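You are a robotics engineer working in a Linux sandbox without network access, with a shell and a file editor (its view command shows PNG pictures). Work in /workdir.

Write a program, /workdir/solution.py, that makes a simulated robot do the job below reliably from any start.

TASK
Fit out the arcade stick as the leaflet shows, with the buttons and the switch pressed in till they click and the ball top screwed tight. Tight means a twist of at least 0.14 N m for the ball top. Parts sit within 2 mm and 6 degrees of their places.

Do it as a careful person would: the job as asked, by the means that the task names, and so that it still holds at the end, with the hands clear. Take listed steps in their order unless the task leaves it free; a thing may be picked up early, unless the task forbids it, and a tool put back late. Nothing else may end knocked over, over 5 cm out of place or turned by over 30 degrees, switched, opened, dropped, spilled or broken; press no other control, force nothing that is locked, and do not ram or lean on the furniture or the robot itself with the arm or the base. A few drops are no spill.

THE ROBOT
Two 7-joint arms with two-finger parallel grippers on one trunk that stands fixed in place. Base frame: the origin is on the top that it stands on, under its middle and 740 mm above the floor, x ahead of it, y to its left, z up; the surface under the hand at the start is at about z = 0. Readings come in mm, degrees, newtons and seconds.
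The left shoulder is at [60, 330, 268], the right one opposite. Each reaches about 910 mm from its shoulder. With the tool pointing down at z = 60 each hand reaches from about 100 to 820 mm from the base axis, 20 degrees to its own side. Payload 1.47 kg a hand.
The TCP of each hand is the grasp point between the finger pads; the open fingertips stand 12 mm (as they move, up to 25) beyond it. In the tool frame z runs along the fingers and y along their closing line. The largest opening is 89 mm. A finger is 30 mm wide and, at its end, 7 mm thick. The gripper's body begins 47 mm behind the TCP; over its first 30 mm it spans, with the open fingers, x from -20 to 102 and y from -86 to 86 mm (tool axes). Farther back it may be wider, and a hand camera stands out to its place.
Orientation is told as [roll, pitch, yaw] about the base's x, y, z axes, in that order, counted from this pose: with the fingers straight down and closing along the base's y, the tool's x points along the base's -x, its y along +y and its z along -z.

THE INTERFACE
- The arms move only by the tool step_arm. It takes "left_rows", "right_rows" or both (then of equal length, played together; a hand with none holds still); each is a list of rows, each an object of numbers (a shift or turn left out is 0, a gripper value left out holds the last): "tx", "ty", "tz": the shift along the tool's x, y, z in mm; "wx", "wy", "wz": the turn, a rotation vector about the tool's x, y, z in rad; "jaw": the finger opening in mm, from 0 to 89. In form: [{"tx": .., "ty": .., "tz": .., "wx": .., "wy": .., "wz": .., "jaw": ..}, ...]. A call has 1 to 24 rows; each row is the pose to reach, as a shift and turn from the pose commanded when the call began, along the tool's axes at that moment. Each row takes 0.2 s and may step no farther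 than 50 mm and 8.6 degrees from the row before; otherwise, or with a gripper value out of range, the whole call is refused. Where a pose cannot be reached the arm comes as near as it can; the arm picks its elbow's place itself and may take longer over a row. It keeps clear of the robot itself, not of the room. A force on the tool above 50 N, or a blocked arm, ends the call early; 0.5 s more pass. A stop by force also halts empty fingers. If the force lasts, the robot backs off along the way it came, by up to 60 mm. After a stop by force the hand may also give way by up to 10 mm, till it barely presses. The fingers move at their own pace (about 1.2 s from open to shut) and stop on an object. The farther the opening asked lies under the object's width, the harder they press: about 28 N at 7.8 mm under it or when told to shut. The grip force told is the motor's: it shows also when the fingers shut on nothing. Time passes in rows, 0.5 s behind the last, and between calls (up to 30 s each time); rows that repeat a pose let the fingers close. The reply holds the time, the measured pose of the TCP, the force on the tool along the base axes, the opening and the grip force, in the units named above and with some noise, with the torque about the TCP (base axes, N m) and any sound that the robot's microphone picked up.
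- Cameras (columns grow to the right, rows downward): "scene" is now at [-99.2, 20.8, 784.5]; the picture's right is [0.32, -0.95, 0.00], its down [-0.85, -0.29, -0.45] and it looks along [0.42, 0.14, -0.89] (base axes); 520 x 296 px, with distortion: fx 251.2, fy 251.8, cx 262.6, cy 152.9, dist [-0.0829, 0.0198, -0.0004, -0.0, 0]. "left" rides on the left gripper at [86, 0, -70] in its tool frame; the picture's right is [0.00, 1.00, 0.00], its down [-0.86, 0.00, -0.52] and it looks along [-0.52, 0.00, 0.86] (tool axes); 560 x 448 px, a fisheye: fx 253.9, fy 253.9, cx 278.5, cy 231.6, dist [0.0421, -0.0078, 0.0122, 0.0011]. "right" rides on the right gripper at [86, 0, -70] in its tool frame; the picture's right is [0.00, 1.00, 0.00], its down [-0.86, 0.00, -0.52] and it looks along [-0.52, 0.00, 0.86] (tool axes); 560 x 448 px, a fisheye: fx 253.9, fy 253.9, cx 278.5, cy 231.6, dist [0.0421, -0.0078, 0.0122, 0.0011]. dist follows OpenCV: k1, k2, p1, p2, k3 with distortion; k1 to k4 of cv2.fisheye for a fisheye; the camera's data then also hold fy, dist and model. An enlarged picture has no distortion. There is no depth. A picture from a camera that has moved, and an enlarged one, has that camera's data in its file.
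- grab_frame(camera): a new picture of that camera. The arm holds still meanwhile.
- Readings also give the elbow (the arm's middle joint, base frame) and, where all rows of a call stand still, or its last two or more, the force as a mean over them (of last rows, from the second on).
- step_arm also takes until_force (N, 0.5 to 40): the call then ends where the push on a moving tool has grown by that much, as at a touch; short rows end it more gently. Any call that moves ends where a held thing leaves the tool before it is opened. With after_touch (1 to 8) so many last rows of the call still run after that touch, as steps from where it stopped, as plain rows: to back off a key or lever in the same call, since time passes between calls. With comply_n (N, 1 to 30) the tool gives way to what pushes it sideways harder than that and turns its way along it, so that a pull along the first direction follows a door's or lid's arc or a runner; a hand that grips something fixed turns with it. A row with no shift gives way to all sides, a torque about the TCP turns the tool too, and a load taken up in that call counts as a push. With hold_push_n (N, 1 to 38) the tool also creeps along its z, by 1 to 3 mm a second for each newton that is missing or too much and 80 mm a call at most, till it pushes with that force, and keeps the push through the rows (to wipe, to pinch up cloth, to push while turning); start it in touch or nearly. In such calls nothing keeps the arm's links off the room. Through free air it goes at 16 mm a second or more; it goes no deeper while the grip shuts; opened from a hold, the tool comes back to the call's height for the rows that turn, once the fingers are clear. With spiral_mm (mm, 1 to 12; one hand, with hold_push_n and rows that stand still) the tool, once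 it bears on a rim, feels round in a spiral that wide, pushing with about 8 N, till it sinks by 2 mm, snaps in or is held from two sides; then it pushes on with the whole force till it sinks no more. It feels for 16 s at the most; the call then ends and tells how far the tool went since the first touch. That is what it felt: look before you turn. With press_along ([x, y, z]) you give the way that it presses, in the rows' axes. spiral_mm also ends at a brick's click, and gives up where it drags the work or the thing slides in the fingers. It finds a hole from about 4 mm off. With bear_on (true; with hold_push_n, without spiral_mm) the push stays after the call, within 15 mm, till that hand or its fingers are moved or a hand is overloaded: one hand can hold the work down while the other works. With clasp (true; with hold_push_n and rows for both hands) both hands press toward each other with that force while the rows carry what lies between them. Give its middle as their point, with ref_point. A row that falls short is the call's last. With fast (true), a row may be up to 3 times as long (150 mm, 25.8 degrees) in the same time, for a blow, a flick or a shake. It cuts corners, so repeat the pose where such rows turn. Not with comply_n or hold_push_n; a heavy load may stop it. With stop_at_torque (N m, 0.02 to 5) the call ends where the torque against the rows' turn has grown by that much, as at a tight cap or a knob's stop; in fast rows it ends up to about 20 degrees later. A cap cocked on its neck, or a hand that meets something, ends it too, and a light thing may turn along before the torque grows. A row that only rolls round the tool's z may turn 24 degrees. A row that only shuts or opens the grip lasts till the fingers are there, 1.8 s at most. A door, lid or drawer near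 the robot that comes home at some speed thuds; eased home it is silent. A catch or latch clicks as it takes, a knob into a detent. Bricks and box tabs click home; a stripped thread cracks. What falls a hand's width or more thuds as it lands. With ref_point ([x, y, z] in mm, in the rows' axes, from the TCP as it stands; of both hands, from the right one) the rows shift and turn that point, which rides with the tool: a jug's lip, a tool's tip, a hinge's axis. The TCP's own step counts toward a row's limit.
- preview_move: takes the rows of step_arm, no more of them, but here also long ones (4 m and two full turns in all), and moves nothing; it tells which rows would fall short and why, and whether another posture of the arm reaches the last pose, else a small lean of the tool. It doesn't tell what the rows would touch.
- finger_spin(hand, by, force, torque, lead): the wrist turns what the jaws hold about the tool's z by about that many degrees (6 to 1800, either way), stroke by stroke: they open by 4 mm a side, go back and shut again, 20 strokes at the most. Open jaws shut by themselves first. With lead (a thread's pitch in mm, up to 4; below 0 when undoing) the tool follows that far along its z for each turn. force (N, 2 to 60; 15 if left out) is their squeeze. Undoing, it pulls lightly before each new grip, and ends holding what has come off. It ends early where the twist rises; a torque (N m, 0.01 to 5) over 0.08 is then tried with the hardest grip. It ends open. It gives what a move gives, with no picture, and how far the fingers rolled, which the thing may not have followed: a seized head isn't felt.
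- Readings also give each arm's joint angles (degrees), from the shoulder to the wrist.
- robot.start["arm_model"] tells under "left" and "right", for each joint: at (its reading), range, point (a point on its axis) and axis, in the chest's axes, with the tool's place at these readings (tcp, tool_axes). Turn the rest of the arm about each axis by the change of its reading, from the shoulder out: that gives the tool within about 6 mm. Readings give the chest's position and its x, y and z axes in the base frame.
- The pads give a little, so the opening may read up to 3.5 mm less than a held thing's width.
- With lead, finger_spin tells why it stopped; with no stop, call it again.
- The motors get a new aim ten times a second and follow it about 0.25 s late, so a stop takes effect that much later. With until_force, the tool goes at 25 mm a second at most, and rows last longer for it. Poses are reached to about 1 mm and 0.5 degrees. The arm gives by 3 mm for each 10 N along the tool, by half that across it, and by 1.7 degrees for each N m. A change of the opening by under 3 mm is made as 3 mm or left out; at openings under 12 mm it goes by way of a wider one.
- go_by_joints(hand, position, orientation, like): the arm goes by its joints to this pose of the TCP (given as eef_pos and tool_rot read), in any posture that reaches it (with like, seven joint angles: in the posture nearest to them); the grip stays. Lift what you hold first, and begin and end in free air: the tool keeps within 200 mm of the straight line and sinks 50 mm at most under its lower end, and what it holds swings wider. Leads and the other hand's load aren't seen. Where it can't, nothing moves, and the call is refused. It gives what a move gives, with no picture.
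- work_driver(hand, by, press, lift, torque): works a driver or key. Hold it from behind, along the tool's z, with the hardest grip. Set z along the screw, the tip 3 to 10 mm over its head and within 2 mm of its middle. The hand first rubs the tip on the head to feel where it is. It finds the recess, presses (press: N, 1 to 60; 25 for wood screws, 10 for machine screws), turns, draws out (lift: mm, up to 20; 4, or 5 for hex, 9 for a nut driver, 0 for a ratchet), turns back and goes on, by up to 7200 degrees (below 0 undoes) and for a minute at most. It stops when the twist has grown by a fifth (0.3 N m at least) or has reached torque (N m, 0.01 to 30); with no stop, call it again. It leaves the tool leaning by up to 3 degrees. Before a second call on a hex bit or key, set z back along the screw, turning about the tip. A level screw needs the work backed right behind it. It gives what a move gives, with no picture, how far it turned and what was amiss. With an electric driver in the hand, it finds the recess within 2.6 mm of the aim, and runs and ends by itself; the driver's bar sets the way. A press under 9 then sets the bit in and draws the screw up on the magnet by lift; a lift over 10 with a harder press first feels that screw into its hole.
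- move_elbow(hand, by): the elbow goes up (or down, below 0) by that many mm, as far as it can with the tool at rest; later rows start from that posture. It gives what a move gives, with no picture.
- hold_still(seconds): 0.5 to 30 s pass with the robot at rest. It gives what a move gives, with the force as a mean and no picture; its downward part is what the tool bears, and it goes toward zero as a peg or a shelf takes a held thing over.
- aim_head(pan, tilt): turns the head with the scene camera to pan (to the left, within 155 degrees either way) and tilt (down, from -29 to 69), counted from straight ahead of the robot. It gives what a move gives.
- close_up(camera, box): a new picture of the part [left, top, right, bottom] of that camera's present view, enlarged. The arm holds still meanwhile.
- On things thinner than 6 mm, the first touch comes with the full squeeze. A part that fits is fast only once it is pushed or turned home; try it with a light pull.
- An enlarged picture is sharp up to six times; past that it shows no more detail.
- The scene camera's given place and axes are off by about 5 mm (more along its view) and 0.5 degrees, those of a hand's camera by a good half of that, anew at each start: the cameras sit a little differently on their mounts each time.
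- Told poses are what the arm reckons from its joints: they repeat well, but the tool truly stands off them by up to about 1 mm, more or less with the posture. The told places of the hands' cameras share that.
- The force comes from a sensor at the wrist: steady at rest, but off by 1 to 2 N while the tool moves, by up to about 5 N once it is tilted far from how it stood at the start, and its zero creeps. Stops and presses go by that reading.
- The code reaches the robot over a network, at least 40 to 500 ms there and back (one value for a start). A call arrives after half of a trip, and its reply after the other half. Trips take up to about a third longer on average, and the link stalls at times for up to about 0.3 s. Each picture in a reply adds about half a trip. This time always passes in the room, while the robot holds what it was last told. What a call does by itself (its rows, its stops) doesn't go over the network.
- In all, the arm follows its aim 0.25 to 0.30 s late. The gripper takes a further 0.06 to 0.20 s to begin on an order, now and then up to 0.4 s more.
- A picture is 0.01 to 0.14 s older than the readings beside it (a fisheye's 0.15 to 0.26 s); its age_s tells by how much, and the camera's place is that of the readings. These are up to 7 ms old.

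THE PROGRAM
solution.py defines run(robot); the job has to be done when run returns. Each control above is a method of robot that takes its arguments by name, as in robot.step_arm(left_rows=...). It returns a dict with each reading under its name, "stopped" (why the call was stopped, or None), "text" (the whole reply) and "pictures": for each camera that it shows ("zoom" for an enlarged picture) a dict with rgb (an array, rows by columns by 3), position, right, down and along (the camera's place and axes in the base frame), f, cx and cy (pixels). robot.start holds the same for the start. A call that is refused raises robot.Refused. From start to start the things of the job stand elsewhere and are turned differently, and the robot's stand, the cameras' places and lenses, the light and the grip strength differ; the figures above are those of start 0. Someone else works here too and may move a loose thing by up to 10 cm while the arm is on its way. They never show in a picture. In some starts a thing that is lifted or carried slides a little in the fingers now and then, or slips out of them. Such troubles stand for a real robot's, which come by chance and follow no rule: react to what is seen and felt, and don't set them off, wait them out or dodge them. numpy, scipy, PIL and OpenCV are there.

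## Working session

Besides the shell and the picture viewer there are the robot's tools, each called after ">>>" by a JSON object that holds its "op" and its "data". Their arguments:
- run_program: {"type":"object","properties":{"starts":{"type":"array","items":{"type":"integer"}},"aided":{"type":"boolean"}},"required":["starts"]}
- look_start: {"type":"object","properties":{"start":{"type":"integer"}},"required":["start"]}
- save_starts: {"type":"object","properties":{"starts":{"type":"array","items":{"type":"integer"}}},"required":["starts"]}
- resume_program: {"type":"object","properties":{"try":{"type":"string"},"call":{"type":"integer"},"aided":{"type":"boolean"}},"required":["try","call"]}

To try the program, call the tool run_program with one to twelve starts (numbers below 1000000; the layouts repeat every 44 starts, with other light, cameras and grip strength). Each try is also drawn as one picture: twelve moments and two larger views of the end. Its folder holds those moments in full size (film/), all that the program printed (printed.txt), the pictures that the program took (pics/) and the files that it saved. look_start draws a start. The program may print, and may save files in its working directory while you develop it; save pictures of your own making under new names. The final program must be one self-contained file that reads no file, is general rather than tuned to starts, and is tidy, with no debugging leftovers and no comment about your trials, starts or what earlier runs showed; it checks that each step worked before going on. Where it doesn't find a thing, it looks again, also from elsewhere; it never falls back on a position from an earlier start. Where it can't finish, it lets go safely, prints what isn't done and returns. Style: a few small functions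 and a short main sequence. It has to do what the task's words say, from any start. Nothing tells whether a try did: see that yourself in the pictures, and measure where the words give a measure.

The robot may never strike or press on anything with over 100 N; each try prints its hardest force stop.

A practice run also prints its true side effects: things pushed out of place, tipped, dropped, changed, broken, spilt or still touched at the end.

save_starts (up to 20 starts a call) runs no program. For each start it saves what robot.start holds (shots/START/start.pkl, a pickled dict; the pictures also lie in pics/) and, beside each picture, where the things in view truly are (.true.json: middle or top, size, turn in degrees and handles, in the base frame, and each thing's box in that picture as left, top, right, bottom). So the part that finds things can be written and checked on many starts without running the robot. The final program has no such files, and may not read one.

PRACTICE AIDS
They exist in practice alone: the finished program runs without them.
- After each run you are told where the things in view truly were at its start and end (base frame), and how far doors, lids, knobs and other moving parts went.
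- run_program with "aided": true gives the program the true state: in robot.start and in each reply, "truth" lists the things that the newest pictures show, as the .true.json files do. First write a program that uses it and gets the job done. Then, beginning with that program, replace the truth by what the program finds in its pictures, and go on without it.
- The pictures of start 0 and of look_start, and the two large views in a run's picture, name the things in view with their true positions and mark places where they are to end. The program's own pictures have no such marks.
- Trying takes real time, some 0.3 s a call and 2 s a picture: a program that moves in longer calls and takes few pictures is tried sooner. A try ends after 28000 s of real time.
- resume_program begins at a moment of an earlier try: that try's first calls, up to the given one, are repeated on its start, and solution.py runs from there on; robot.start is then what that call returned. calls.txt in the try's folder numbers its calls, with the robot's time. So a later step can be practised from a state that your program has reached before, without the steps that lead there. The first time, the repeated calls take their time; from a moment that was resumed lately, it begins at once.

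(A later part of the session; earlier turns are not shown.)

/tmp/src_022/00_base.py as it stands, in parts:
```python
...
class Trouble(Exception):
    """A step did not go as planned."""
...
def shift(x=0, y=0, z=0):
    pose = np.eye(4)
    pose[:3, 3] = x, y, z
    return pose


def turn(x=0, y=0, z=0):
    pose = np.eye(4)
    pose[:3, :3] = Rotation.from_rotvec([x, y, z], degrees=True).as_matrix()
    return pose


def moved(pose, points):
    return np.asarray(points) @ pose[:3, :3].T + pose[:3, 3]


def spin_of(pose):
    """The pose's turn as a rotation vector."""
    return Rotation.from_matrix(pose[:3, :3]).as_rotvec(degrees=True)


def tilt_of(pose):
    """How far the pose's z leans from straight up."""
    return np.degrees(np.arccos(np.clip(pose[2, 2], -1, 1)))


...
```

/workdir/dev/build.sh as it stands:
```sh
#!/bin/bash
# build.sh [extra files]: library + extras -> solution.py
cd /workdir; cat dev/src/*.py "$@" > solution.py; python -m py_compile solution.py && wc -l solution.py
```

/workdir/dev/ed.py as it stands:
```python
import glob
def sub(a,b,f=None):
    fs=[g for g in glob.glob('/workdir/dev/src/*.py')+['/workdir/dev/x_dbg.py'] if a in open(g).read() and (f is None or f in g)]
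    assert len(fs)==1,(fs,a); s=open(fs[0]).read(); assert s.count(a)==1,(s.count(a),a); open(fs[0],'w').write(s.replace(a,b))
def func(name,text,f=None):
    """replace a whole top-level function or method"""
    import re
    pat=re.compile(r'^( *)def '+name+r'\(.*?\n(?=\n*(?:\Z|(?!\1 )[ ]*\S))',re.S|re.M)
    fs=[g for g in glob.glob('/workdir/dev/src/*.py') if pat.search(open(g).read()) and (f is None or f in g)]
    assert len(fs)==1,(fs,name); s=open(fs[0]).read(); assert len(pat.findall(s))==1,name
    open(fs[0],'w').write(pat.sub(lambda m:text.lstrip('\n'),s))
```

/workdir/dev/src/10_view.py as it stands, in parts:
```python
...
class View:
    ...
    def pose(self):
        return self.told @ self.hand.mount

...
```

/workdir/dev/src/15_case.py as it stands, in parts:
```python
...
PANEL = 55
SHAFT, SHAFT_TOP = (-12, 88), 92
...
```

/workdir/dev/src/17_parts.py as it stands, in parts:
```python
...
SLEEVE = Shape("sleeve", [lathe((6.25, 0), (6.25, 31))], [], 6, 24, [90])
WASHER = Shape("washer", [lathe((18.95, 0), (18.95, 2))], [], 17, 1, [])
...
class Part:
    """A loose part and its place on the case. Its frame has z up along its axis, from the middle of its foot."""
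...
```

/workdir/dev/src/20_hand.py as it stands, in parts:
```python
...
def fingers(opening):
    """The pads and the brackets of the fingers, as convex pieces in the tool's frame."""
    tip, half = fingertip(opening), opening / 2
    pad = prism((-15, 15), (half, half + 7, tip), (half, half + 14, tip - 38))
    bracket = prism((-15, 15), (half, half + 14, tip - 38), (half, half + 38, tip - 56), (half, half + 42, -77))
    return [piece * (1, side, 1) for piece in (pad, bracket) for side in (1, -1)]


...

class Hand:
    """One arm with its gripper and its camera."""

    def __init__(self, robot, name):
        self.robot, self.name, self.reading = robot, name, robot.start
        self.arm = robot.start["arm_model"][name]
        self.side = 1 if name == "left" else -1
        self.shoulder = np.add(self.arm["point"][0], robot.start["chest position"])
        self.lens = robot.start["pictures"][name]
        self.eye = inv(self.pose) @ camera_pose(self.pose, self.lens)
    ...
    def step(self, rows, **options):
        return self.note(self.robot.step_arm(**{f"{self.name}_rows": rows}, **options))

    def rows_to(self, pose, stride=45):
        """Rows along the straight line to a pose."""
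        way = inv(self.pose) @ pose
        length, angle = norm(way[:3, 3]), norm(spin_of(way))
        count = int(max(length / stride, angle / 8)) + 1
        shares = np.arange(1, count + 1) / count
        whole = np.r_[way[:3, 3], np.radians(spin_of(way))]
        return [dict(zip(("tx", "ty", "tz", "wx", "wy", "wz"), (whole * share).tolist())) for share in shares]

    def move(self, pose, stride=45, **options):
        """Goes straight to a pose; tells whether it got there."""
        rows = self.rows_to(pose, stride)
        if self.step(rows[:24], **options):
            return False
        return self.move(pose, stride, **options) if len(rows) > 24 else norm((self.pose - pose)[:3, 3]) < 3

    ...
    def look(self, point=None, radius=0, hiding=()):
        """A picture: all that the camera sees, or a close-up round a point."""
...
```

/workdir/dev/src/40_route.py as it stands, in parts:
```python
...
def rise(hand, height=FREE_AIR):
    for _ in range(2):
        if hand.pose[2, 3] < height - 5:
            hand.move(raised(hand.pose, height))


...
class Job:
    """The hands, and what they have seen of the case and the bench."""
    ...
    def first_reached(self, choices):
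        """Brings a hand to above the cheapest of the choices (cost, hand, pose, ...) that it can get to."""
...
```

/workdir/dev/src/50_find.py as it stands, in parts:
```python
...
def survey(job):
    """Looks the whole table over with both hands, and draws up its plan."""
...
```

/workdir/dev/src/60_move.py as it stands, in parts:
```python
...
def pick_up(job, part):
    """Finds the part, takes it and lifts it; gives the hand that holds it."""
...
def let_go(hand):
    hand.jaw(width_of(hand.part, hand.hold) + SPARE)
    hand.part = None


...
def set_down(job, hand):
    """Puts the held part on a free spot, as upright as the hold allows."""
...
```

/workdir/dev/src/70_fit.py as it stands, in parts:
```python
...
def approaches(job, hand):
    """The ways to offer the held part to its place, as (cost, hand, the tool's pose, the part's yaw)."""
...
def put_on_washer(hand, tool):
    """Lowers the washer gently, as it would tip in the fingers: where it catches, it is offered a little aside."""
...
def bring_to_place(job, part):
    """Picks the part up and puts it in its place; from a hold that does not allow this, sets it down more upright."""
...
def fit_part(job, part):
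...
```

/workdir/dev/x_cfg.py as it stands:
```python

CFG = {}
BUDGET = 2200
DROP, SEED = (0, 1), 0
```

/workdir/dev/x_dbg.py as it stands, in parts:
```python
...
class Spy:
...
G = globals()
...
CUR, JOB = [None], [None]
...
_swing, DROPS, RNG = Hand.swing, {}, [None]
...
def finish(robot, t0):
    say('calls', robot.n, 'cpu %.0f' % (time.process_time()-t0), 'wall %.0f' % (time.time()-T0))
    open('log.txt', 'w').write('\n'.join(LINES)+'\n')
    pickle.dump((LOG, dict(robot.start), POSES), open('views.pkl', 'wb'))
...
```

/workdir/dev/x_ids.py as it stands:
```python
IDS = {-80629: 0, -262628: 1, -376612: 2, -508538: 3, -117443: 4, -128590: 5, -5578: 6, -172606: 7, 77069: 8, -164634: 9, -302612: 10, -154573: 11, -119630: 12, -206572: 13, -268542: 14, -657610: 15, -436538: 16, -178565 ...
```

```bash
cd /workdir && cat dev/src/70_fit.py; cat dev/x_dbg.py; cat dev/x_exp.py; cat dev/x_ids.py
```

```text
# ---------------------------------------------------------------- fitting the parts

LEAFLET = [(SWITCH, "purple", SLOT),
           *((SMALL, colour, hole) for colour, hole in zip(("white", "orange", "white"), SMALL_HOLES)),
           *((LARGE, colour, hole) for colour, hole in zip(("blue", "red", "yellow", "green"), FAR_HOLES)),
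           *((LARGE, colour, hole) for colour, hole in zip(("yellow", "green", "blue", "red"), NEAR_HOLES)),
           (SLEEVE, "black", SHAFT), (WASHER, "black", SHAFT), (BALL, "red", SHAFT)]
SEATS = {"sleeve": 52.5, "washer": PANEL, "ball": 84.4}
FIRST_TURN = range(20, 201, 20)
TIGHT = 0.2  # N m


def mouth(job, part, yaw=0):
    """The part's pose as it begins to go into its hole or onto the shaft."""
    return job.case.pose @ shift(*part.place, SHAFT_TOP if part.place == SHAFT else PANEL) @ turn(z=yaw)


def approaches(job, hand):
    """The ways to offer the held part to its place, as (cost, hand, the tool's pose, the part's yaw)."""
    for yaw in range(0, 360, 180 if hand.part.shape is SWITCH else 15):
        tool = mouth(job, hand.part, yaw) @ hand.hold
        if hand.part.shape is BALL and any(hand.solve(tool @ turn(z=angle)) is None for angle in FIRST_TURN):
            continue
        outward = tool[:2, 0] @ (tool - job.case.pose)[:2, 3]
        yield crowding(job.bench, moved(tool, gripper(50)) + (0, 0, 5)) + hand.strain(tool) - outward / 8, hand, tool, yaw


def feed(hand, goal):
    """Lowers the held part to a goal, feeling round for the way where it catches."""
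    for _ in range(3):
        hand.move(goal, stride=3, until_force=5)
        if hand.pose[2, 3] < goal[2, 3] + 2:
            return
        hand.step([{}] * 3, hold_push_n=8, spiral_mm=4)
        goal = shift(z=goal[2, 3] - hand.pose[2, 3]) @ hand.pose
    raise Trouble("it does not go in")


def put_in_hole(hand, tool):
    tips = moved(tool, gripper(round(hand["grip_width"])))[:, 2].min() - PANEL
    feed(hand, shift(z=(3 if hand.part.shape is SWITCH else 9.5) - tips) @ tool)
    let_go(hand)


def put_on_sleeve(hand, tool):
    feed(hand, shift(z=-38) @ tool)
    let_go(hand)


def put_on_washer(hand, tool):
    """Lowers the washer gently, as it would tip in the fingers: where it catches, it is offered a little aside."""
    for aside in [(0, 0, 0), *lathe((1, 0), (1.8, 0), count=7)[[0, 3, 6, 2, 5, 1, 4, 7, 10, 13, 9, 12, 8, 11]]]:
        hand.move(shift(*aside) @ shift(z=-5) @ tool, until_force=5)
        if hand.move(shift(*aside) @ shift(z=-14) @ tool, stride=0.7, until_force=2):
            hand.move(shift(z=-18) @ hand.pose, stride=2, until_force=3)
            return let_go(hand)
    raise Trouble("it does not go over the sleeve")


def put_on_ball(hand, tool):
    """Starts the ball on its thread, and tries it with a light pull."""
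    hand.move(shift(z=-6) @ tool, stride=1, until_force=3)
    hand.step([{}] * 3, hold_push_n=6, spiral_mm=2)
    hand.step([{"wz": np.radians(angle)} for angle in FIRST_TURN], hold_push_n=5)
    start = hand.pose
    hand.move(shift(z=8) @ start, stride=0.7, until_force=9)
    if hand.pose[2, 3] > start[2, 3] + 3:
        raise Trouble("its thread does not take")
    let_go(hand)


def put_in_place(job, hand):
    """Takes the held part over its place, measures both anew, and puts it in or on."""
    part = hand.part
    _, _, yaw = job.first_reached(approaches(job, hand))
    if job.case.follow(hand.look()) > 5:
        job.bench.update()
        _, _, yaw = job.first_reached(approaches(job, hand))
        job.case.follow(hand.look())
    look_at_load(hand)
    if not is_in_line(part, hand.hold):
        raise Trouble("it has turned in the fingers")
    tool = mouth(job, part, yaw) @ hand.hold
    hand.clicked = False
    hand.move(shift(z=30) @ tool)
    if not hand.move(shift(z=6) @ tool, until_force=8):
        raise Trouble("the way to its place is not free")
    check_grip(hand)
    part.offered_by = hand
    part.last_seen = np.r_[mouth(job, part)[:2, 3], PANEL]
    {"sleeve": put_on_sleeve, "washer": put_on_washer, "ball": put_on_ball}.get(part.shape.name, put_in_hole)(hand, tool)


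def touch_down(hand, point, opening):
    """Feels for the top of a part with the fingertips; gives how far over the point it lies."""
    x, y, _ = hand.pose[:3, 0]
    touch = shift(*point) @ turn(z=np.degrees(np.arctan2(-y, -x))) @ shift(z=fingertip(opening)) @ DOWN
    hand.move(shift(z=max(20, hand.pose[2, 3] - touch[2, 3] + 12)) @ touch)
    hand.jaw(opening)
    hand.move(shift(z=-4) @ touch, stride=3, until_force=4)
    return hand.pose[2, 3] - touch[2, 3]


def height_over_seat(job, hand, part):
    """Looks how far above its seat on the shaft a part is."""
    rise(hand)
    hand.jaw(OPEN)
    seat = job.case.pose @ shift(*SHAFT, SEATS[part.shape.name])
    view = hand.look(moved(seat, part.middle), 36)
    fits = (part.refine([view], shift(z=height) @ seat, SLIPS[0], hand.pose) for height in (0, 3, 6))
    pose, share = max(fits, key=lambda result: result[1])
    if share < 0.3:
        raise Trouble("it is not on the shaft")
    return pose[2, 3] - seat[2, 3]


def press_home(job, hand, part):
    """Presses a button or the switch till it clicks."""
    if not -3 < touch_down(hand, moved(mouth(job, part), (0, 0, 8)), 0) < 5:
        raise Trouble("it does not sit in its opening")
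    for force in (18, 25, 33):
        if not hand.clicked:
            hand.step([{}] * 6, hold_push_n=force)
    if not hand.clicked:
        raise Trouble("it does not click in")


def screw_tight(job, hand, part):
    """Turns the ball on its thread till it is tight."""
    height = height_over_seat(job, hand, part)
    x, y, _ = hand.pose[:3, 0]
    centre = job.case.pose @ shift(*SHAFT, SEATS["ball"] + height + BALL.waist)
    hand.move(shift(*centre[:3, 3]) @ turn(z=np.degrees(np.arctan2(-y, -x))) @ shift(z=18) @ DOWN, until_force=8)
    for _ in range(8):
        stopped = hand.note(hand.robot.finger_spin(hand=hand.name, by=1800, force=25, torque=TIGHT, lead=1))
        if stopped:
            break
    if "torque" not in str(stopped):
        raise Trouble("it does not get tight")


def fasten(job, part):
    """Makes a part that was put in its place fast there, and checks that it is."""
    hand, part.offered_by = part.offered_by, None
    if part.place != SHAFT:
        press_home(job, hand, part)
    else:
        if part.shape is BALL:
            screw_tight(job, hand, part)
        if part.shape is WASHER:
            touch_down(hand, (*mouth(job, part)[:2, 3], PANEL + 2), 22)
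        if height_over_seat(job, hand, part) > 3:
            raise Trouble("it is not all the way down")
    rise(hand)
    job.case.openings.pop(part.place, None)
    job.bench.update()


def bring_to_place(job, part):
    """Picks the part up and puts it in its place; from a hold that does not allow this, sets it down more upright."""
    hand = pick_up(job, part)
    if part.shape is BALL and is_in_line(part, hand.hold):
        show_ball(job, hand)
    if is_in_line(part, hand.hold):
        put_in_place(job, hand)
    else:
        set_down(job, hand)


def recover(job):
    """Puts down what the hands still hold, and lifts them clear; what slipped is sought right below."""
    for hand in job.hands:
        try:
            if hand.part:
                check_grip(hand)
                set_down(job, hand)
        except Trouble:
            held, part, hand.part = grips_load(hand), hand.part, None
            below = hand.pose[:3, 3] * (1, 1, 0)
            part.last_seen = below + (0, 0, PANEL * job.case.covers(below))
            part.offered_by = hand if norm(below[:2] - mouth(job, part)[:2, 3]) < 15 else None
            if held:
                hand.move(shift(z=-hand.pose[2, 3]) @ hand.pose, until_force=3)
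                hand.jaw(hand["grip_width"] + SPARE)
        rise(hand)


def fit_part(job, part):
    for _ in range(16):
        try:
            if not part.offered_by:
                bring_to_place(job, part)
            if part.offered_by:
                return fasten(job, part)
        except Trouble as trouble:
            print(f"{part}: {trouble}")
            recover(job)
    raise Trouble("it has failed too often")


def run(robot):
    job, parts = Job(robot), [Part(*entry) for entry in LEAFLET]
    try:
        survey(job)
        while parts:
            fit_part(job, parts[0])
            parts.pop(0)
        for hand in job.hands:
            rise(hand, 200)
            job.park(hand)
        print("The stick is fitted out.")
    except (Trouble, Lost) as trouble:
        print(f"Stopped, as {trouble}. Not done: {', '.join(map(str, parts))}")


import pickle, time, traceback
LOG, LINES, POSES = [], [], []
np.set_printoptions(precision=1, suppress=True, linewidth=170)
def say(*a): LINES.append(' '.join(map(str, a)))
def wrap(owner, name, after=None, before=None):
    space = owner if isinstance(owner, dict) else None
    f = space[name] if space else getattr(owner, name)
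    def g(*a, **k):
        if before: before(*a, **k)
        try: r = f(*a, **k)
        except Trouble as e:
            if not hasattr(e, 'said'): e.said = say('  !', JOB[0].hands[0].robot.n, name, str(e)[:160])
            raise
        if after: after(r, *a, **k)
        return r
    if space: space[name] = g
    else: setattr(owner, name, g)
def mark(p, pose, tag): POSES.append((len(LOG)-1, p.shape.name, p.colour, pose, tag))
def err(robot, p, pose):
    m = moved(pose, p.middle); c = [t for t in robot.truth if 'centre' in t]
    if not c: return ''
    t = min(c, key=lambda t: norm(m-t['centre'])); return f"{m-t['centre']} tilt {t.get('tilt', 0)}"
def pp(T): return f'{T[:3,3]} t{tilt_of(T):.1f}'
class Spy:
    def __init__(s, robot): s.r, s.start, s.Refused, s.n, s.truth = robot, robot.start, robot.Refused, 0, []
    def __getattr__(s, name):
        def call(**k):
            s.n += 1
            if s.n > BUDGET: raise KeyboardInterrupt
            r = getattr(s.r, name)(**k)
            s.truth = r.get('truth') or s.truth
            if name in ('step_arm', 'finger_spin', 'go_by_joints'):
                h = k.get('hand') or ('left' if 'left_rows' in k else 'right')
                o = {a: b for a, b in k.items() if a not in ('left_rows', 'right_rows', 'hand', 'position', 'orientation', 'like')}
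                if o or r['stopped'] or r.get('heard'):
                    say('   ', s.n, name[:4], o, np.array(r[h+'_eef_pos']), 'F', np.array(r[h+'_contact_force']), 'w', r[h+'_grip_width'], (r['stopped'] or '')[:60], r.get('heard') or '')
                if name == 'finger_spin': say('     ', r['text'].split('head pan')[-1].replace('\n', ' ')[:400])
                if 'like' in k and np.abs(np.subtract(k['like'], r[h+'_joint angles'])).max() > 20: say('    posture', s.n, np.array(k['like']), r[h+'_joint angles'])
            return r
        return call
G = globals()
def _look(v, h, *a, **k):
    LOG.append((('call', h.robot.n), h.name, v.picture, h.pose, h['grip_width'], dict(mount=h.mount, gains=h.gains, hold=h.hold if h.part else None, part=str(CUR[0]), truth=h.robot.truth, case=JOB[0].case.pose, open=list(JOB[0].case.openings))))
CUR, JOB = [None], [None]
wrap(Hand, 'look', _look)
wrap(Job, '__init__', lambda r, j, *a: JOB.__setitem__(0, j))
_swing, DROPS, RNG = Hand.swing, {}, [None]
def swing(h, joints, pose=None):
    j0 = np.array(h['joint angles'])
    if h.part and DROP[0] and len(DROPS.setdefault(id(h.part), [])) < DROP[1] and RNG[0].random() < DROP[0]:
        DROPS[id(h.part)].append(1)
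        try: _swing(h, j0+(joints-j0)*RNG[0].uniform(0.2, 1))
        except NoWay: pass
        say('  ! DROP', h.robot.n, h.pose[:3,3])
        h.step([{'jaw': h['grip_width']+14, 'tx': RNG[0].uniform(-9, 9)}]*2); h.step([{'jaw': max(0, h['grip_width']-26)}]*2)
        raise Trouble('it slipped out of the fingers')
    try: return _swing(h, joints, pose)
    except Trouble as e:
        say('  ~ swing', h.robot.n, h.name, str(e)[:15], np.round(j0), '->', np.round(joints), h.forward(joints)[0][:3,3]); raise
Hand.swing = swing
wrap(G, 'fit_part', before=lambda j, p: (CUR.__setitem__(0, p), say(f'== {p} call {j.hands[0].robot.n} t={max(h.reading["t"] for h in j.hands):.0f}')))
wrap(G, 'survey', lambda r, j: say('survey', j.hands[0].robot.n, pp(j.case.pose)))
wrap(G, 'inspect', lambda r, j, p, s, m: say('  inspect', j.hands[0].robot.n, s, r and r[0].hand.name+' '+pp(r[1])))
wrap(Part, 'recognise', lambda r, p, *a: (say('   merit', p, f'{r[1]:.2f}'), mark(p, r[0], 'rec %.2f' % r[1])))
wrap(Part, 'confirm', lambda r, p, a, b, q: (say('  confirm', b.hand.robot.n, pp(r), 'moved', (r-q)[:3,3], 'err', err(b.hand.robot, p, r)), mark(p, r, 'conf')))
wrap(G, 'pick_up', lambda h, j, p: setattr(p, 'picks', getattr(p, 'picks', 0)+1) or say('  picked', h.robot.n, h.name, 'hold', pp(h.hold), 'lean %.0f' % (180-tilt_of(h.pose)), 'w', h['grip_width']))
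_before = [None]
wrap(G, 'look_at_load', lambda r, h: (say('  load', h.robot.n, 'foot moved', (inv(h.hold)-inv(_before[0]))[:3,3], 'turn', spin_of(inv(h.hold)@_before[0]), 'err', err(h.robot, h.part, h.pose@inv(h.hold))), mark(h.part, h.pose@inv(h.hold), 'load')), lambda h: _before.__setitem__(0, h.hold))
wrap(Case, 'follow', lambda r, c, v: say('  case', c.pose[:2,3], f'{spin_of(c.pose)[2]:.2f} moved {r:.1f}'))
for _n in ('set_down', 'bring_to_place', 'fasten'): wrap(G, _n)
SHARES = []
wrap(Part, 'refine', lambda r, *a: SHARES.append(r))
wrap(G, 'height_over_seat', lambda r, j, h, p: (say('  seat', h.robot.n, '%.1f' % r, 'shares', ['%.2f' % s for _, s in SHARES[-3:]]), mark(p, max(SHARES[-3:], key=lambda e: e[1])[0], 'seat')))
wrap(G, 'show_ball', lambda r, j, h: say('  shown', h.robot.n, pp(h.hold)))
wrap(Part, 'with_bore', lambda r, p, v, q: p.shape is BALL and (say('  bore', None if r is q else '%.1f off' % np.degrees(np.arccos(min(1, r[:3,2]@q[:3,2]))), 'tilt %.0f' % tilt_of(r), err(v.hand.robot, p, r)), mark(p, r, 'bore')))
wrap(G, 'touch_down', lambda r, *a: say('  touch %.1f' % r))
wrap(Hand, 'move', lambda r, h, pose, *a, **k: r or h.reading['stopped'] or say('  ! short', h.robot.n, h.name, pose[:3,3], h.pose[:3,3]))
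_run, T0 = run, time.time()
def finish(robot, t0):
    say('calls', robot.n, 'cpu %.0f' % (time.process_time()-t0), 'wall %.0f' % (time.time()-T0))
    open('log.txt', 'w').write('\n'.join(LINES)+'\n')
    pickle.dump((LOG, dict(robot.start), POSES), open('views.pkl', 'wb'))
def run(robot):
    robot, t0 = Spy(robot), time.process_time()
    n = IDS.get(round(robot.start['left_eef_pos'][0])+1000*round(robot.start['right_eef_pos'][1]))
    RNG[0] = np.random.default_rng(int(robot.start['pictures']['left']['rgb'].sum())+SEED)
    if n in CFG:
        fp = G['fit_part']; keys = [(LEAFLET[i][0].name, LEAFLET[i][2]) for i in CFG[n]]
        G['fit_part'] = lambda j, p: fp(j, p) if (p.shape.name, p.place) in keys else True
    if DROP[0]:
        fp2 = G['fit_part']
        def fit2(j, p):
            try: fp2(j, p)
            except (Trouble, Lost) as e: say('  ! GAVE UP', robot.n, e)
        G['fit_part'] = fit2
        G['print'] = lambda *a: None if ':' in str(a[0])[:28] and 'Traceback' not in str(a[0]) else __import__('builtins').print(*a)
    try: _run(robot)
    except KeyboardInterrupt: print('budget')
    except Exception: print(traceback.format_exc()[-1500:])
    finish(robot, t0)

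def truth(robot, name):
    t = next((t for t in robot.truth if t['name'] == name), None); return t and (t['centre'], t['tilt'])
def run(robot):
    robot = Spy(robot); RNG[0] = np.random.default_rng(0)
    job = Job(robot); survey(job)
    fit_part(job, Part(SLEEVE, 'black', SHAFT))
    w = Part(WASHER, 'black', SHAFT); CUR[0] = w
    for k, off in enumerate([1.5, 0.8, 1.2, 2, 2.6, 1, 1.7, 0.5]):
        def on(hand, tool):
            tool = shift(off*np.cos(2*k), off*np.sin(2*k), 0) @ tool
            hand.move(shift(z=-5) @ tool, until_force=5)
            ok = hand.move(shift(z=-14) @ tool, stride=0.7, until_force=2); z = moved(hand.pose @ inv(hand.hold), (0, 0, 0))
            let_go(hand); hand.look(); print(off, 'lean %.0f' % (180-tilt_of(tool)), ok, z, truth(robot, 'dust washer'), end=' ')
        G['put_on_washer'] = on
        for _ in range(3):
            try: bring_to_place(job, w); break
            except Trouble as e: print(e, end='; '); recover(job)
        hand = w.offered_by; w.offered_by = None
        h = touch_down(hand, (*mouth(job, w)[:2, 3], PANEL + 2), 22); rise(hand); hand.jaw(OPEN); hand.look()
        print('touch %.1f' % h, truth(robot, 'dust washer'), robot.n)
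        if h > 5: break
    finish(robot, 0)

IDS = {-80629: 0, -262628: 1, -376612: 2, -508538: 3, -117443: 4, -128590: 5, -5578: 6, -172606: 7, 77069: 8, -164634: 9, -302612: 10, -154573: 11, -119630: 12, -206572: 13, -268542: 14, -657610: 15, -436538: 16, -178565: 17, -431539: 18, -269491: 19}
```

```bash
cd /workdir && cat > dev/x_exp.py <<'EOF'

def truth(robot, name):
    t = next((t for t in robot.truth if name in t['name']), None); return t and np.array(t['centre']+[t.get('tilt', 0)])
def run(robot):
    np.set_printoptions(precision=2, suppress=True, linewidth=170)
    robot = Spy(robot); RNG[0] = np.random.default_rng(0)
    job = Job(robot); survey(job)
    fit_part(job, Part(SLEEVE, 'black', SHAFT))
    w = Part(WASHER, 'black', SHAFT); CUR[0] = w
    def state(hand):
        hand.look(); a, b = truth(robot, 'washer'), truth(robot, 'sleeve'); 
        if b is None: b = truth(robot, 'cover')
        return a - b if a is not None and b is not None else (a, b)
    def on(hand, tool):
        print([t['name'] for t in robot.truth])
        mid = shift(z=-5) @ tool
        hand.move(mid, until_force=5); print('planned', state(hand), (hand.pose-mid)[:3,3])
        for k in range(2):
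            ends = []
            for d in [(7, 0), (-7, 0), (0, 7), (0, -7)]:
                hand.move(mid @ shift(*d), stride=0.7, until_force=2); ends.append((inv(mid) @ hand.pose)[:2, 3]); f = hand['contact_force']
                print('  ', d, ends[-1], f, hand['ft_torque'])
                hand.move(mid)
            c = np.array([ends[0][0]+ends[1][0], ends[2][1]+ends[3][1]])/2
            mid = mid @ shift(*c); hand.move(mid); print('probed', c, state(hand), (hand.pose-mid)[:3,3])
        for k in range(6):
            start = shift(1.3*np.cos(2*k), 1.3*np.sin(2*k), 0) @ mid
            hand.move(start, until_force=5)
            ok = hand.move(shift(z=-9) @ start, stride=0.7, until_force=2); z0 = hand.pose[2, 3]
            print('slide', k, ok, state(hand), hand['contact_force'], hand['ft_torque'])
            if not ok:
                n = np.arange(1, 25); r = 2*np.sqrt(n/24); a = 2*np.pi*r/0.7
                try: st = hand.step([{'tx': x, 'ty': y} for x, y in zip(r*np.cos(a), r*np.sin(a))], hold_push_n=2+k%2, **({'comply_n': 3} if k > 1 else {}))
                except robot.Refused as e: st = str(e)
                print('   ->', st, 'dz %.1f' % (hand.pose[2, 3]-z0), state(hand), hand['contact_force'])
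            hand.move(shift(z=mid[2, 3]-hand.pose[2, 3]) @ hand.pose, stride=2, until_force=8)
        raise KeyboardInterrupt
    G['put_on_washer'] = on
    try: bring_to_place(job, w)
    except KeyboardInterrupt: pass
    finish(robot, 0)
EOF
dev/build.sh dev/x_ids.py dev/x_cfg.py dev/x_dbg.py dev/x_exp.py
```

```text
1558 solution.py
```

>>> {"op": "run_program", "data": {"starts": [11,3], "aided": true}}

```text
start 11: the program ran to its end; ended at 277 s after 186 calls; force stops 0; side effects: stick washer is still touched; picture: runs/029_start11/film.png
truly, at the start (base frame, mm): shaft sleeve middle [486.0, 176.0, 16.0], turned -125.0 degrees; dust washer middle [304.0, 333.0, 13.0], turned 89.0 degrees; large arcade button middle [126.0, -43.0, 14.0], turned -163.0 degrees; large arcade button middle [413.0, 334.0, 18.0], turned 23.0 degrees; large arcade button middle [182.0, -118.0, 14.0], turned -145.0 degrees; large arcade button middle [476.0, 48.0, 14.0], turned -163.0 degrees; large arcade button middle [113.0, 55.0, 14.0], turned 142.0 degrees; large arcade button middle [502.0, -136.0, 14.0], turned 59.0 degrees; large arcade button middle [190.0, 481.0, 14.0], turned 148.0 degrees; large arcade button middle [356.0, -78.0, 18.0], turned -125.0 degrees; small arcade button middle [230.0, -225.0, 14.0], turned -134.0 degrees; small arcade button middle [495.0, 420.0, 14.0], turned -16.0 degrees; small arcade button middle [346.0, -285.0, 14.0], turned 18.0 degrees; rocker switch middle [162.0, 143.0, 8.0], turned 113.0 degrees; ball top middle [406.0, 455.0, 17.0], turned 96.0 degrees; arcade stick case middle [340.0, 120.0, 46.0], turned -90.0 degrees
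truly, at the end (base frame, mm): shaft sleeve middle [328.0, 208.0, 68.0], turned -36.0 degrees; dust washer middle [327.0, 208.0, 89.0], turned 29.0 degrees; large arcade button middle [126.0, -43.0, 14.0], turned -163.0 degrees; large arcade button middle [413.0, 334.0, 18.0], turned 23.0 degrees; large arcade button middle [182.0, -118.0, 14.0], turned -145.0 degrees; large arcade button middle [476.0, 48.0, 14.0], turned -163.0 degrees; large arcade button middle [113.0, 55.0, 14.0], turned 142.0 degrees; large arcade button middle [502.0, -136.0, 14.0], turned 59.0 degrees; large arcade button middle [190.0, 481.0, 14.0], turned 148.0 degrees; large arcade button middle [356.0, -78.0, 18.0], turned -125.0 degrees; small arcade button middle [230.0, -225.0, 14.0], turned -134.0 degrees; small arcade button middle [346.0, -285.0, 14.0], turned 18.0 degrees; rocker switch middle [162.0, 143.0, 8.0], turned 113.0 degrees; ball top middle [406.0, 455.0, 17.0], turned 96.0 degrees; arcade stick case middle [340.0, 120.0, 46.0], turned -90.0 degrees; kitting tray middle [332.0, 363.0, 9.0], turned -91.0 degrees
['shaft sleeve', 'dust washer', 'large arcade button', 'large arcade button', 'large arcade button', 'large arcade button', 'large arcade button', 'large arcade button', 'large arcade button', 'large arcade button', 'small arcade button', 'small arcade button', 'small arcade button', 'rocker switch', 'ball top', 'arcade stick case']
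planned [ 0.  0. 20.  0.] [-0.5  -0.22 -0.34]
   (7, 0) [3.87 0.1 ] [-0.3, -0.2, 0.3] [-0.04, -0.01, 0.0]
   (-7, 0) [-4.33 -0.35] [0.2, 0.3, 0.2] [0.0, -0.04, 0.01]
   (0, 7) [-0.31  3.55] [-0.1, 0.6, 0.2] [-0.02, 0.03, 0.0]
   (0, -7) [ 0.49 -4.86] [-0.1, -0.7, 0.3] [0.01, -0.05, 0.01]
probed [-0.23 -0.66] [ 0.  0. 20.  0.] [ 0.33 -0.52 -0.04]
   (7, 0) [ 4.18 -0.02] [-0.5, -0.5, 0.2] [0.02, -0.02, 0.01]
   (-7, 0) [-4.17 -0.19] [0.4, 0.3, 0.3] [0.03, 0.01, 0.01]
   (0, 7) [0.06 4.35] [-0.1, 1.1, 0.1] [-0.04, 0.01, 0.0]
   (0, -7) [-0.27 -4.35] [0.9, -0.2, 0.2] [-0.02, -0.01, 0.01]
probed [ 0. -0.] [ 0.  0. 21.  1.] [ 0.33 -0.82  0.06]
slide 0 False [ 1.  0. 16.  0.] [-0.4, -0.2, 0.3] [0.03, -0.03, 0.0]
   -> None dz -3.9 [ 0.  1. 12.  1.] [-1.6, -4.4, 1.2]
slide 1 False [ 0.  2. 16.  1.] [-0.2, -0.1, 0.4] [0.01, -0.03, 0.0]
   -> None dz -2.7 [ 0.  1. 13.  2.] [0.4, -6.6, 0.5]
slide 2 False [-1.  0. 16.  2.] [-0.1, -0.1, 0.4] [0.02, -0.01, 0.01]
   -> None dz -11.9 [0. 1. 4. 2.] [0.5, -3.6, 0.9]
slide 3 False [ 1.  0. 16.  2.] [-0.3, -0.1, 0.3] [0.04, -0.04, 0.01]
   -> None dz -0.4 [ 1.  1. 16.  0.] [-0.4, -0.7, 3.1]
slide 4 False [ 0.  1. 16.  1.] [-0.4, 0.1, 0.6] [-0.01, -0.04, 0.01]
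   -> None dz -4.5 [ 0.  1. 11.  2.] [-1.0, -3.8, 0.9]
slide 5 True [-1. -1. 12.  2.] [-0.1, 0.0, 0.3] [0.0, -0.01, 0.01]

start 3: the program ran to its end; ended at 279 s after 186 calls; force stops 0; side effects: stick washer is still touched; picture: runs/029_start3/film.png
truly, at the start (base frame, mm): shaft sleeve middle [246.0, 167.0, 20.0], turned 11.0 degrees; dust washer middle [308.0, 128.0, 13.0], turned 90.0 degrees; large arcade button middle [366.0, -438.0, 14.0], turned 46.0 degrees; large arcade button middle [128.0, -54.0, 14.0], turned -58.0 degrees; large arcade button middle [488.0, -255.0, 14.0], turned 117.0 degrees; large arcade button middle [54.0, 169.0, 14.0], turned 34.0 degrees; large arcade button middle [474.0, -82.0, 14.0], turned 89.0 degrees; large arcade button middle [177.0, -154.0, 14.0], turned 41.0 degrees; large arcade button middle [158.0, 7.0, 14.0], turned -143.0 degrees; large arcade button middle [270.0, -420.0, 14.0], turned 140.0 degrees; small arcade button middle [516.0, -424.0, 14.0], turned -76.0 degrees; small arcade button middle [142.0, 139.0, 14.0], turned -150.0 degrees; small arcade button middle [431.0, -372.0, 18.0], turned 40.0 degrees; rocker switch middle [292.0, -334.0, 12.0], turned 78.0 degrees; ball top middle [504.0, 198.0, 17.0], turned 110.0 degrees; leaflet middle [624.0, -73.0, 133.0], turned -89.0 degrees
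truly, at the end (base frame, mm): shaft sleeve middle [328.0, 8.0, 68.0], turned 123.0 degrees; dust washer middle [328.0, 10.0, 87.0], turned -135.0 degrees; large arcade button middle [366.0, -438.0, 14.0], turned 46.0 degrees; large arcade button middle [128.0, -54.0, 14.0], turned -58.0 degrees; large arcade button middle [488.0, -255.0, 14.0], turned 117.0 degrees; large arcade button middle [54.0, 169.0, 14.0], turned 34.0 degrees; large arcade button middle [474.0, -82.0, 14.0], turned 89.0 degrees; large arcade button middle [177.0, -154.0, 14.0], turned 41.0 degrees; large arcade button middle [158.0, 7.0, 14.0], turned -143.0 degrees; large arcade button middle [270.0, -420.0, 14.0], turned 140.0 degrees; small arcade button middle [516.0, -424.0, 14.0], turned -76.0 degrees; small arcade button middle [142.0, 139.0, 14.0], turned -150.0 degrees; small arcade button middle [431.0, -372.0, 18.0], turned 40.0 degrees; rocker switch middle [292.0, -334.0, 12.0], turned 78.0 degrees; ball top middle [504.0, 198.0, 17.0], turned 110.0 degrees; arcade stick case middle [340.0, -80.0, 46.0], turned -90.0 degrees
['shaft sleeve', 'dust washer', 'large arcade button', 'large arcade button', 'large arcade button', 'large arcade button', 'large arcade button', 'large arcade button', 'large arcade button', 'large arcade button', 'small arcade button', 'small arcade button', 'small arcade button', 'rocker switch', 'ball top', 'arcade stick case']
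planned [ 0.  1. 20.  0.] [0.46 0.04 0.22]
   (7, 0) [3.72 0.49] [-0.7, -0.4, -0.1] [0.0, 0.02, 0.0]
   (-7, 0) [-4.32 -0.01] [0.5, -0.2, -0.5] [0.05, -0.05, 0.01]
   (0, 7) [-0.27  4.77] [-0.7, 0.1, -0.3] [0.07, -0.02, 0.0]
   (0, -7) [-0.4  -3.97] [0.6, -0.6, -0.1] [0.04, -0.02, 0.01]
probed [-0.3  0.4] [ 0.  1. 20.  0.] [-0.18  0.93 -0.08]
   (7, 0) [ 4.09 -0.44] [-1.1, -1.1, -0.2] [0.09, -0.02, -0.01]
   (-7, 0) [-4.22 -0.06] [0.3, -0.1, 0.0] [0.03, -0.05, -0.01]
   (0, 7) [-0.14  4.27] [-0.5, 0.0, -0.1] [0.07, -0.02, 0.0]
   (0, -7) [ 0.16 -4.22] [0.2, -0.9, 0.0] [0.05, -0.02, -0.01]
probed [-0.06  0.02] [ 0.  0. 20.  0.] [-0.24  0.19 -0.08]
slide 0 False [ 2.  0. 16.  0.] [-0.1, -0.5, 0.0] [0.07, -0.03, 0.01]
   -> None dz -11.2 [1. 0. 5. 0.] [-1.3, -2.8, 0.0]
slide 1 True [ 0.  0. 11.  0.] [0.3, -0.5, -0.1] [0.06, 0.02, 0.01]
slide 2 False [-1. -1. 16.  0.] [0.0, -0.3, 0.1] [0.05, 0.02, 0.01]
   -> None dz -6.3 [ 0.  0. 10.  0.] [0.2, -0.1, -0.3]
slide 3 False [ 1. -1. 16.  0.] [0.2, -0.4, -0.1] [0.05, 0.01, 0.0]
   -> None dz -4.0 [ 1.  1. 12.  0.] [-0.8, -1.5, -0.2]
slide 4 False [ 0.  2. 16.  0.] [0.1, -0.4, -0.1] [0.07, 0.01, 0.0]
   -> None dz -6.0 [ 0.  0. 10.  1.] [0.2, -4.0, 0.9]
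slide 5 False [-1.  0. 16.  0.] [0.1, -0.5, 0.2] [0.08, 0.01, 0.0]
   -> None dz -0.2 [-1.  1. 16. -1.] [0.3, -2.2, 2.5]
```

```bash
cd /workdir && python - <<'EOF'
import sys; sys.path.insert(0,'/workdir/dev')
from ed import *
func('put_on_washer', '''def put_on_washer(hand, tool):
    """Slides the washer round on the sleeve's rim till it drops over it; lightly, or it would tip in the fingers."""
    lightly = dict(hold_push_n=2, comply_n=3, press_along=(-tool[2, :3]).tolist())
    for phase in range(8):
        hand.move(shift(z=-5) @ tool, until_force=5)
        if not hand.move(shift(z=-14) @ tool, stride=0.7, until_force=2):
            spiral = [(r * np.cos(9 * r + phase), r * np.sin(9 * r + phase), 0) for r in np.sqrt(np.arange(24) / 5)]
            hand.step(rows_of(spiral @ tool[:3, :3]), **lightly)
            hand.step([{}] * 4, **lightly)
        if hand.pose[2, 3] < tool[2, 3] - 12.5:
            hand.move(shift(z=tool[2, 3] - 30 - hand.pose[2, 3]) @ hand.pose, stride=2, until_force=4)
            return let_go(hand)
    raise Trouble("it does not go over the sleeve")
''')
sub('''        shares = np.arange(1, count + 1) / count
        whole = np.r_[way[:3, 3], np.radians(spin_of(way))]
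        return [dict(zip(("tx", "ty", "tz", "wx", "wy", "wz"), (whole * share).tolist())) for share in shares]
''','''        return rows_of(np.outer(np.arange(1, count + 1) / count, [*way[:3, 3], *np.radians(spin_of(way))]))
''')
sub('''class Hand:
''','''def rows_of(steps):
    return [dict(zip(("tx", "ty", "tz", "wx", "wy", "wz"), step)) for step in steps.tolist()]


class Hand:
''')
EOF
cat > dev/x_exp.py <<'EOF'

def truth(robot, name):
    t = next((t for t in robot.truth if name in t['name']), None); return t and np.array(t['centre']+[t.get('tilt', 0)])
def run(robot):
    robot = Spy(robot); RNG[0] = np.random.default_rng(0)
    n = IDS.get(round(robot.start['left_eef_pos'][0])+1000*round(robot.start['right_eef_pos'][1]))
    job = Job(robot); survey(job)
    fit_part(job, Part(SLEEVE, 'black', SHAFT))
    w = Part(WASHER, 'black', SHAFT); CUR[0] = w
    hand = pick_up(job, w)
    if n % 2: set_down(job, hand)
    else:
        _, _, yaw = job.first_reached(approaches(job, hand))
        spot = [(-55, 45), (40, 50), (-20, -20)][n // 2 % 3]
        tool = job.case.pose @ shift(*spot, PANEL + 12) @ turn(z=yaw) @ hand.hold
        hand.move(tool); let_go(hand); rise(hand); w.last_seen = moved(job.case.pose, (*spot, PANEL))
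    real, lg = G['put_on_washer'], G['let_go']
    def on(hand, tool):
        G['let_go'] = lambda h: None
        for k in range(5):
            n0 = robot.n
            try: real(hand, shift(1.5*np.cos(1.3*k), 1.5*np.sin(1.3*k), 0) @ tool)
            except Trouble as e: print(e)
            n1 = robot.n; hand.look(); print(k, 'lean %.0f' % (180-tilt_of(tool)), 'calls', n1-n0, 'z %.1f' % (hand.pose-tool)[2,3], truth(robot, 'washer')-truth(robot, 'sleeve'), hand['contact_force'])
            hand.move(shift(z=(tool-hand.pose)[2, 3]) @ hand.pose, stride=2, until_force=8)
        G['let_go'] = lg; G['put_on_washer'] = real
        real(hand, tool)
    G['put_on_washer'] = on
    try: fit_part(job, w)
    except (Trouble, Lost) as e: print('gave up', e)
    finish(robot, 0)
EOF
dev/build.sh dev/x_ids.py dev/x_cfg.py dev/x_dbg.py dev/x_exp.py
```

```text
1555 solution.py
```

>>> {"op": "run_program", "data": {"starts": [11,3,4,6], "aided": true}}

```text
start 11: the program ran to its end; ended at 341 s after 202 calls; force stops 0; side effects: none; picture: runs/030_start11/film.png
truly, at the start (base frame, mm): shaft sleeve middle [486.0, 176.0, 16.0], turned -125.0 degrees; dust washer middle [304.0, 333.0, 13.0], turned 89.0 degrees; large arcade button middle [126.0, -43.0, 14.0], turned -163.0 degrees; large arcade button middle [413.0, 334.0, 18.0], turned 23.0 degrees; large arcade button middle [182.0, -118.0, 14.0], turned -145.0 degrees; large arcade button middle [476.0, 48.0, 14.0], turned -163.0 degrees; large arcade button middle [113.0, 55.0, 14.0], turned 142.0 degrees; large arcade button middle [502.0, -136.0, 14.0], turned 59.0 degrees; large arcade button middle [190.0, 481.0, 14.0], turned 148.0 degrees; large arcade button middle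 [356.0, -78.0, 18.0], turned -125.0 degrees; small arcade button middle [230.0, -225.0, 14.0], turned -134.0 degrees; small arcade button middle [495.0, 420.0, 14.0], turned -16.0 degrees; small arcade button middle [346.0, -285.0, 14.0], turned 18.0 degrees; rocker switch middle [162.0, 143.0, 8.0], turned 113.0 degrees; ball top middle [406.0, 455.0, 17.0], turned 96.0 degrees; arcade stick case middle [340.0, 120.0, 46.0], turned -90.0 degrees
truly, at the end (base frame, mm): shaft sleeve middle [329.0, 208.0, 68.0], turned 66.0 degrees; dust washer middle [329.0, 208.0, 56.0], turned 56.0 degrees; large arcade button middle [126.0, -43.0, 14.0], turned -163.0 degrees; large arcade button middle [413.0, 334.0, 18.0], turned 23.0 degrees; large arcade button middle [182.0, -118.0, 14.0], turned -145.0 degrees; large arcade button middle [476.0, 48.0, 14.0], turned -163.0 degrees; large arcade button middle [113.0, 55.0, 14.0], turned 142.0 degrees; large arcade button middle [502.0, -136.0, 14.0], turned 59.0 degrees; large arcade button middle [190.0, 481.0, 14.0], turned 148.0 degrees; large arcade button middle [356.0, -78.0, 18.0], turned -125.0 degrees; small arcade button middle [230.0, -225.0, 14.0], turned -134.0 degrees; small arcade button middle [495.0, 420.0, 14.0], turned -16.0 degrees; small arcade button middle [346.0, -285.0, 14.0], turned 18.0 degrees; rocker switch middle [162.0, 143.0, 8.0], turned 113.0 degrees; ball top middle [406.0, 455.0, 17.0], turned 96.0 degrees; arcade stick case middle [340.0, 120.0, 46.0], turned -90.0 degrees
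the black washer: it is not in the fingers
0 lean 38 calls 5 z -18.4 [1. 1. 6. 1.] [-2.4, -2.1, -0.2]
1 lean 38 calls 5 z -29.4 [ 1.  0. -4.  5.] [0.4, -0.1, -0.1]
2 lean 38 calls 5 z -29.7 [ 1.  0. -4.  5.] [0.4, 0.0, -0.2]
it slipped out of the fingers
3 lean 38 calls 3 z -12.8 [ 0.  1. 11.  6.] [-2.0, -0.3, 0.1]
4 lean 38 calls 3 z -29.2 [  1.   0. -12.   0.] [0.3, 0.0, 0.2]

start 3: the program ran to its end; ended at 342 s after 208 calls; force stops 0; side effects: none; picture: runs/030_start3/film.png
truly, at the start (base frame, mm): shaft sleeve middle [246.0, 167.0, 20.0], turned 11.0 degrees; dust washer middle [308.0, 128.0, 13.0], turned 90.0 degrees; large arcade button middle [366.0, -438.0, 14.0], turned 46.0 degrees; large arcade button middle [128.0, -54.0, 14.0], turned -58.0 degrees; large arcade button middle [488.0, -255.0, 14.0], turned 117.0 degrees; large arcade button middle [54.0, 169.0, 14.0], turned 34.0 degrees; large arcade button middle [474.0, -82.0, 14.0], turned 89.0 degrees; large arcade button middle [177.0, -154.0, 14.0], turned 41.0 degrees; large arcade button middle [158.0, 7.0, 14.0], turned -143.0 degrees; large arcade button middle [270.0, -420.0, 14.0], turned 140.0 degrees; small arcade button middle [516.0, -424.0, 14.0], turned -76.0 degrees; small arcade button middle [142.0, 139.0, 14.0], turned -150.0 degrees; small arcade button middle [431.0, -372.0, 18.0], turned 40.0 degrees; rocker switch middle [292.0, -334.0, 12.0], turned 78.0 degrees; ball top middle [504.0, 198.0, 17.0], turned 110.0 degrees; leaflet middle [624.0, -73.0, 133.0], turned -89.0 degrees
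truly, at the end (base frame, mm): shaft sleeve middle [328.0, 8.0, 68.0], turned 138.0 degrees; dust washer middle [328.0, 8.0, 56.0], turned -93.0 degrees; large arcade button middle [366.0, -438.0, 14.0], turned 46.0 degrees; large arcade button middle [128.0, -54.0, 14.0], turned -58.0 degrees; large arcade button middle [488.0, -255.0, 14.0], turned 117.0 degrees; large arcade button middle [54.0, 169.0, 14.0], turned 34.0 degrees; large arcade button middle [474.0, -82.0, 14.0], turned 89.0 degrees; large arcade button middle [177.0, -154.0, 14.0], turned 41.0 degrees; large arcade button middle [158.0, 7.0, 14.0], turned -143.0 degrees; large arcade button middle [270.0, -420.0, 14.0], turned 140.0 degrees; small arcade button middle [516.0, -424.0, 14.0], turned -76.0 degrees; small arcade button middle [142.0, 139.0, 14.0], turned -150.0 degrees; small arcade button middle [431.0, -372.0, 18.0], turned 40.0 degrees; rocker switch middle [292.0, -334.0, 12.0], turned 78.0 degrees; ball top middle [504.0, 198.0, 17.0], turned 110.0 degrees; arcade stick case middle [340.0, -80.0, 46.0], turned -90.0 degrees
the black washer: it is not in the fingers
the black washer: it is not in the fingers
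the black washer: it is not in the fingers
0 lean 38 calls 5 z -17.9 [0. 0. 5. 1.] [-2.9, -1.9, 0.3]
1 lean 38 calls 5 z -30.7 [ 0.  1. -7.  1.] [-2.7, -1.6, 0.9]
the black washer: it slipped out of the fingers

start 4: the program ran to its end; ended at 515 s after 283 calls; force stops 0; side effects: none; picture: runs/030_start4/film.png
truly, at the start (base frame, mm): shaft sleeve middle [293.0, 382.0, 16.0], turned 94.0 degrees; dust washer middle [270.0, 243.0, 13.0], turned 93.0 degrees; large arcade button middle [464.0, -330.0, 14.0], turned -33.0 degrees; large arcade button middle [471.0, 219.0, 14.0], turned -19.0 degrees; large arcade button middle [387.0, -266.0, 18.0], turned -86.0 degrees; large arcade button middle [383.0, 289.0, 18.0], turned -44.0 degrees; large arcade button middle [550.0, -301.0, 14.0], turned -39.0 degrees; large arcade button middle [338.0, -367.0, 14.0], turned -64.0 degrees; large arcade button middle [310.0, 333.0, 21.0], turned -47.0 degrees; large arcade button middle [492.0, -61.0, 14.0], turned -64.0 degrees; small arcade button middle [254.0, -247.0, 18.0], turned -113.0 degrees; small arcade button middle [153.0, 65.0, 14.0], turned 97.0 degrees; small arcade button middle [120.0, 10.0, 14.0], turned 110.0 degrees; rocker switch middle [95.0, -209.0, 8.0], turned 136.0 degrees; ball top middle [179.0, 286.0, 24.0], turned 10.0 degrees; leaflet middle [628.0, 47.0, 133.0], turned -91.0 degrees
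truly, at the end (base frame, mm): shaft sleeve middle [328.0, 108.0, 68.0], turned 55.0 degrees; dust washer middle [325.0, 0.0, 56.0], turned 94.0 degrees; large arcade button middle [464.0, -330.0, 14.0], turned -33.0 degrees; large arcade button middle [471.0, 219.0, 14.0], turned -19.0 degrees; large arcade button middle [387.0, -266.0, 18.0], turned -86.0 degrees; large arcade button middle [383.0, 289.0, 18.0], turned -44.0 degrees; large arcade button middle [338.0, -367.0, 14.0], turned -64.0 degrees; large arcade button middle [310.0, 333.0, 21.0], turned -46.0 degrees; large arcade button middle [492.0, -61.0, 14.0], turned -64.0 degrees; small arcade button middle [254.0, -247.0, 18.0], turned -113.0 degrees; small arcade button middle [153.0, 65.0, 14.0], turned 97.0 degrees; small arcade button middle [120.0, 10.0, 14.0], turned 110.0 degrees; rocker switch middle [95.0, -209.0, 8.0], turned 136.0 degrees; ball top middle [179.0, 286.0, 24.0], turned 10.0 degrees; kitting tray middle [338.0, -224.0, 4.0], turned -90.0 degrees; arcade stick case middle [340.0, 20.0, 46.0], turned -90.0 degrees
the black washer: it is not in the fingers
gave up it is nowhere to be seen

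start 6: the program ran to its end; ended at 632 s after 343 calls; force stops 0; side effects: none; picture: runs/030_start6/film.png
truly, at the start (base frame, mm): shaft sleeve middle [410.0, 354.0, 16.0], turned 91.0 degrees; dust washer middle [224.0, 334.0, 13.0], turned 90.0 degrees; large arcade button middle [398.0, -151.0, 14.0], turned 14.0 degrees; large arcade button middle [401.0, 475.0, 14.0], turned 38.0 degrees; large arcade button middle [170.0, -86.0, 18.0], turned 69.0 degrees; large arcade button middle [331.0, 468.0, 14.0], turned 144.0 degrees; large arcade button middle [350.0, -257.0, 14.0], turned -73.0 degrees; large arcade button middle [43.0, -103.0, 14.0], turned 5.0 degrees; large arcade button middle [393.0, 409.0, 14.0], turned -132.0 degrees; large arcade button middle [374.0, 160.0, 14.0], turned -108.0 degrees; small arcade button middle [259.0, -248.0, 14.0], turned -125.0 degrees; small arcade button middle [176.0, 384.0, 18.0], turned -107.0 degrees; small arcade button middle [381.0, 7.0, 14.0], turned 11.0 degrees; rocker switch middle [34.0, -192.0, 8.0], turned 101.0 degrees; ball top middle [180.0, 468.0, 17.0], turned 56.0 degrees; leaflet middle [519.0, 120.0, 133.0], turned -90.0 degrees
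truly, at the end (base frame, mm): shaft sleeve middle [228.0, 208.0, 68.0], turned 73.0 degrees; dust washer middle [229.0, 208.0, 56.0], turned 70.0 degrees; large arcade button middle [398.0, -151.0, 14.0], turned 14.0 degrees; large arcade button middle [401.0, 475.0, 14.0], turned 38.0 degrees; large arcade button middle [170.0, -86.0, 18.0], turned 69.0 degrees; large arcade button middle [331.0, 468.0, 14.0], turned 144.0 degrees; large arcade button middle [350.0, -257.0, 14.0], turned -73.0 degrees; large arcade button middle [43.0, -103.0, 14.0], turned 5.0 degrees; large arcade button middle [393.0, 409.0, 14.0], turned -132.0 degrees; large arcade button middle [374.0, 160.0, 14.0], turned -108.0 degrees; small arcade button middle [259.0, -248.0, 14.0], turned -125.0 degrees; small arcade button middle [176.0, 384.0, 18.0], turned -107.0 degrees; small arcade button middle [381.0, 7.0, 14.0], turned 11.0 degrees; rocker switch middle [34.0, -192.0, 8.0], turned 101.0 degrees; ball top middle [180.0, 468.0, 17.0], turned 56.0 degrees; arcade stick case middle [240.0, 120.0, 46.0], turned -90.0 degrees
the black washer: it is not in the fingers
0 lean 38 calls 5 z -21.1 [1. 0. 6. 7.] [-3.7, 0.8, -0.5]
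1 lean 38 calls 9 z -23.7 [1. 1. 4. 2.] [-0.8, -2.4, -0.2]
2 lean 38 calls 3 z -30.6 [ 0. -1. -4.  2.] [-0.5, 0.0, -0.1]
it does not go over the sleeve
3 lean 38 calls 32 z -11.1 [ 0. -1. 16.  0.] [0.0, -0.1, 2.5]
it does not go over the sleeve
4 lean 38 calls 32 z -10.7 [ 2. -2. 16.  3.] [-2.1, 0.1, 2.1]
```

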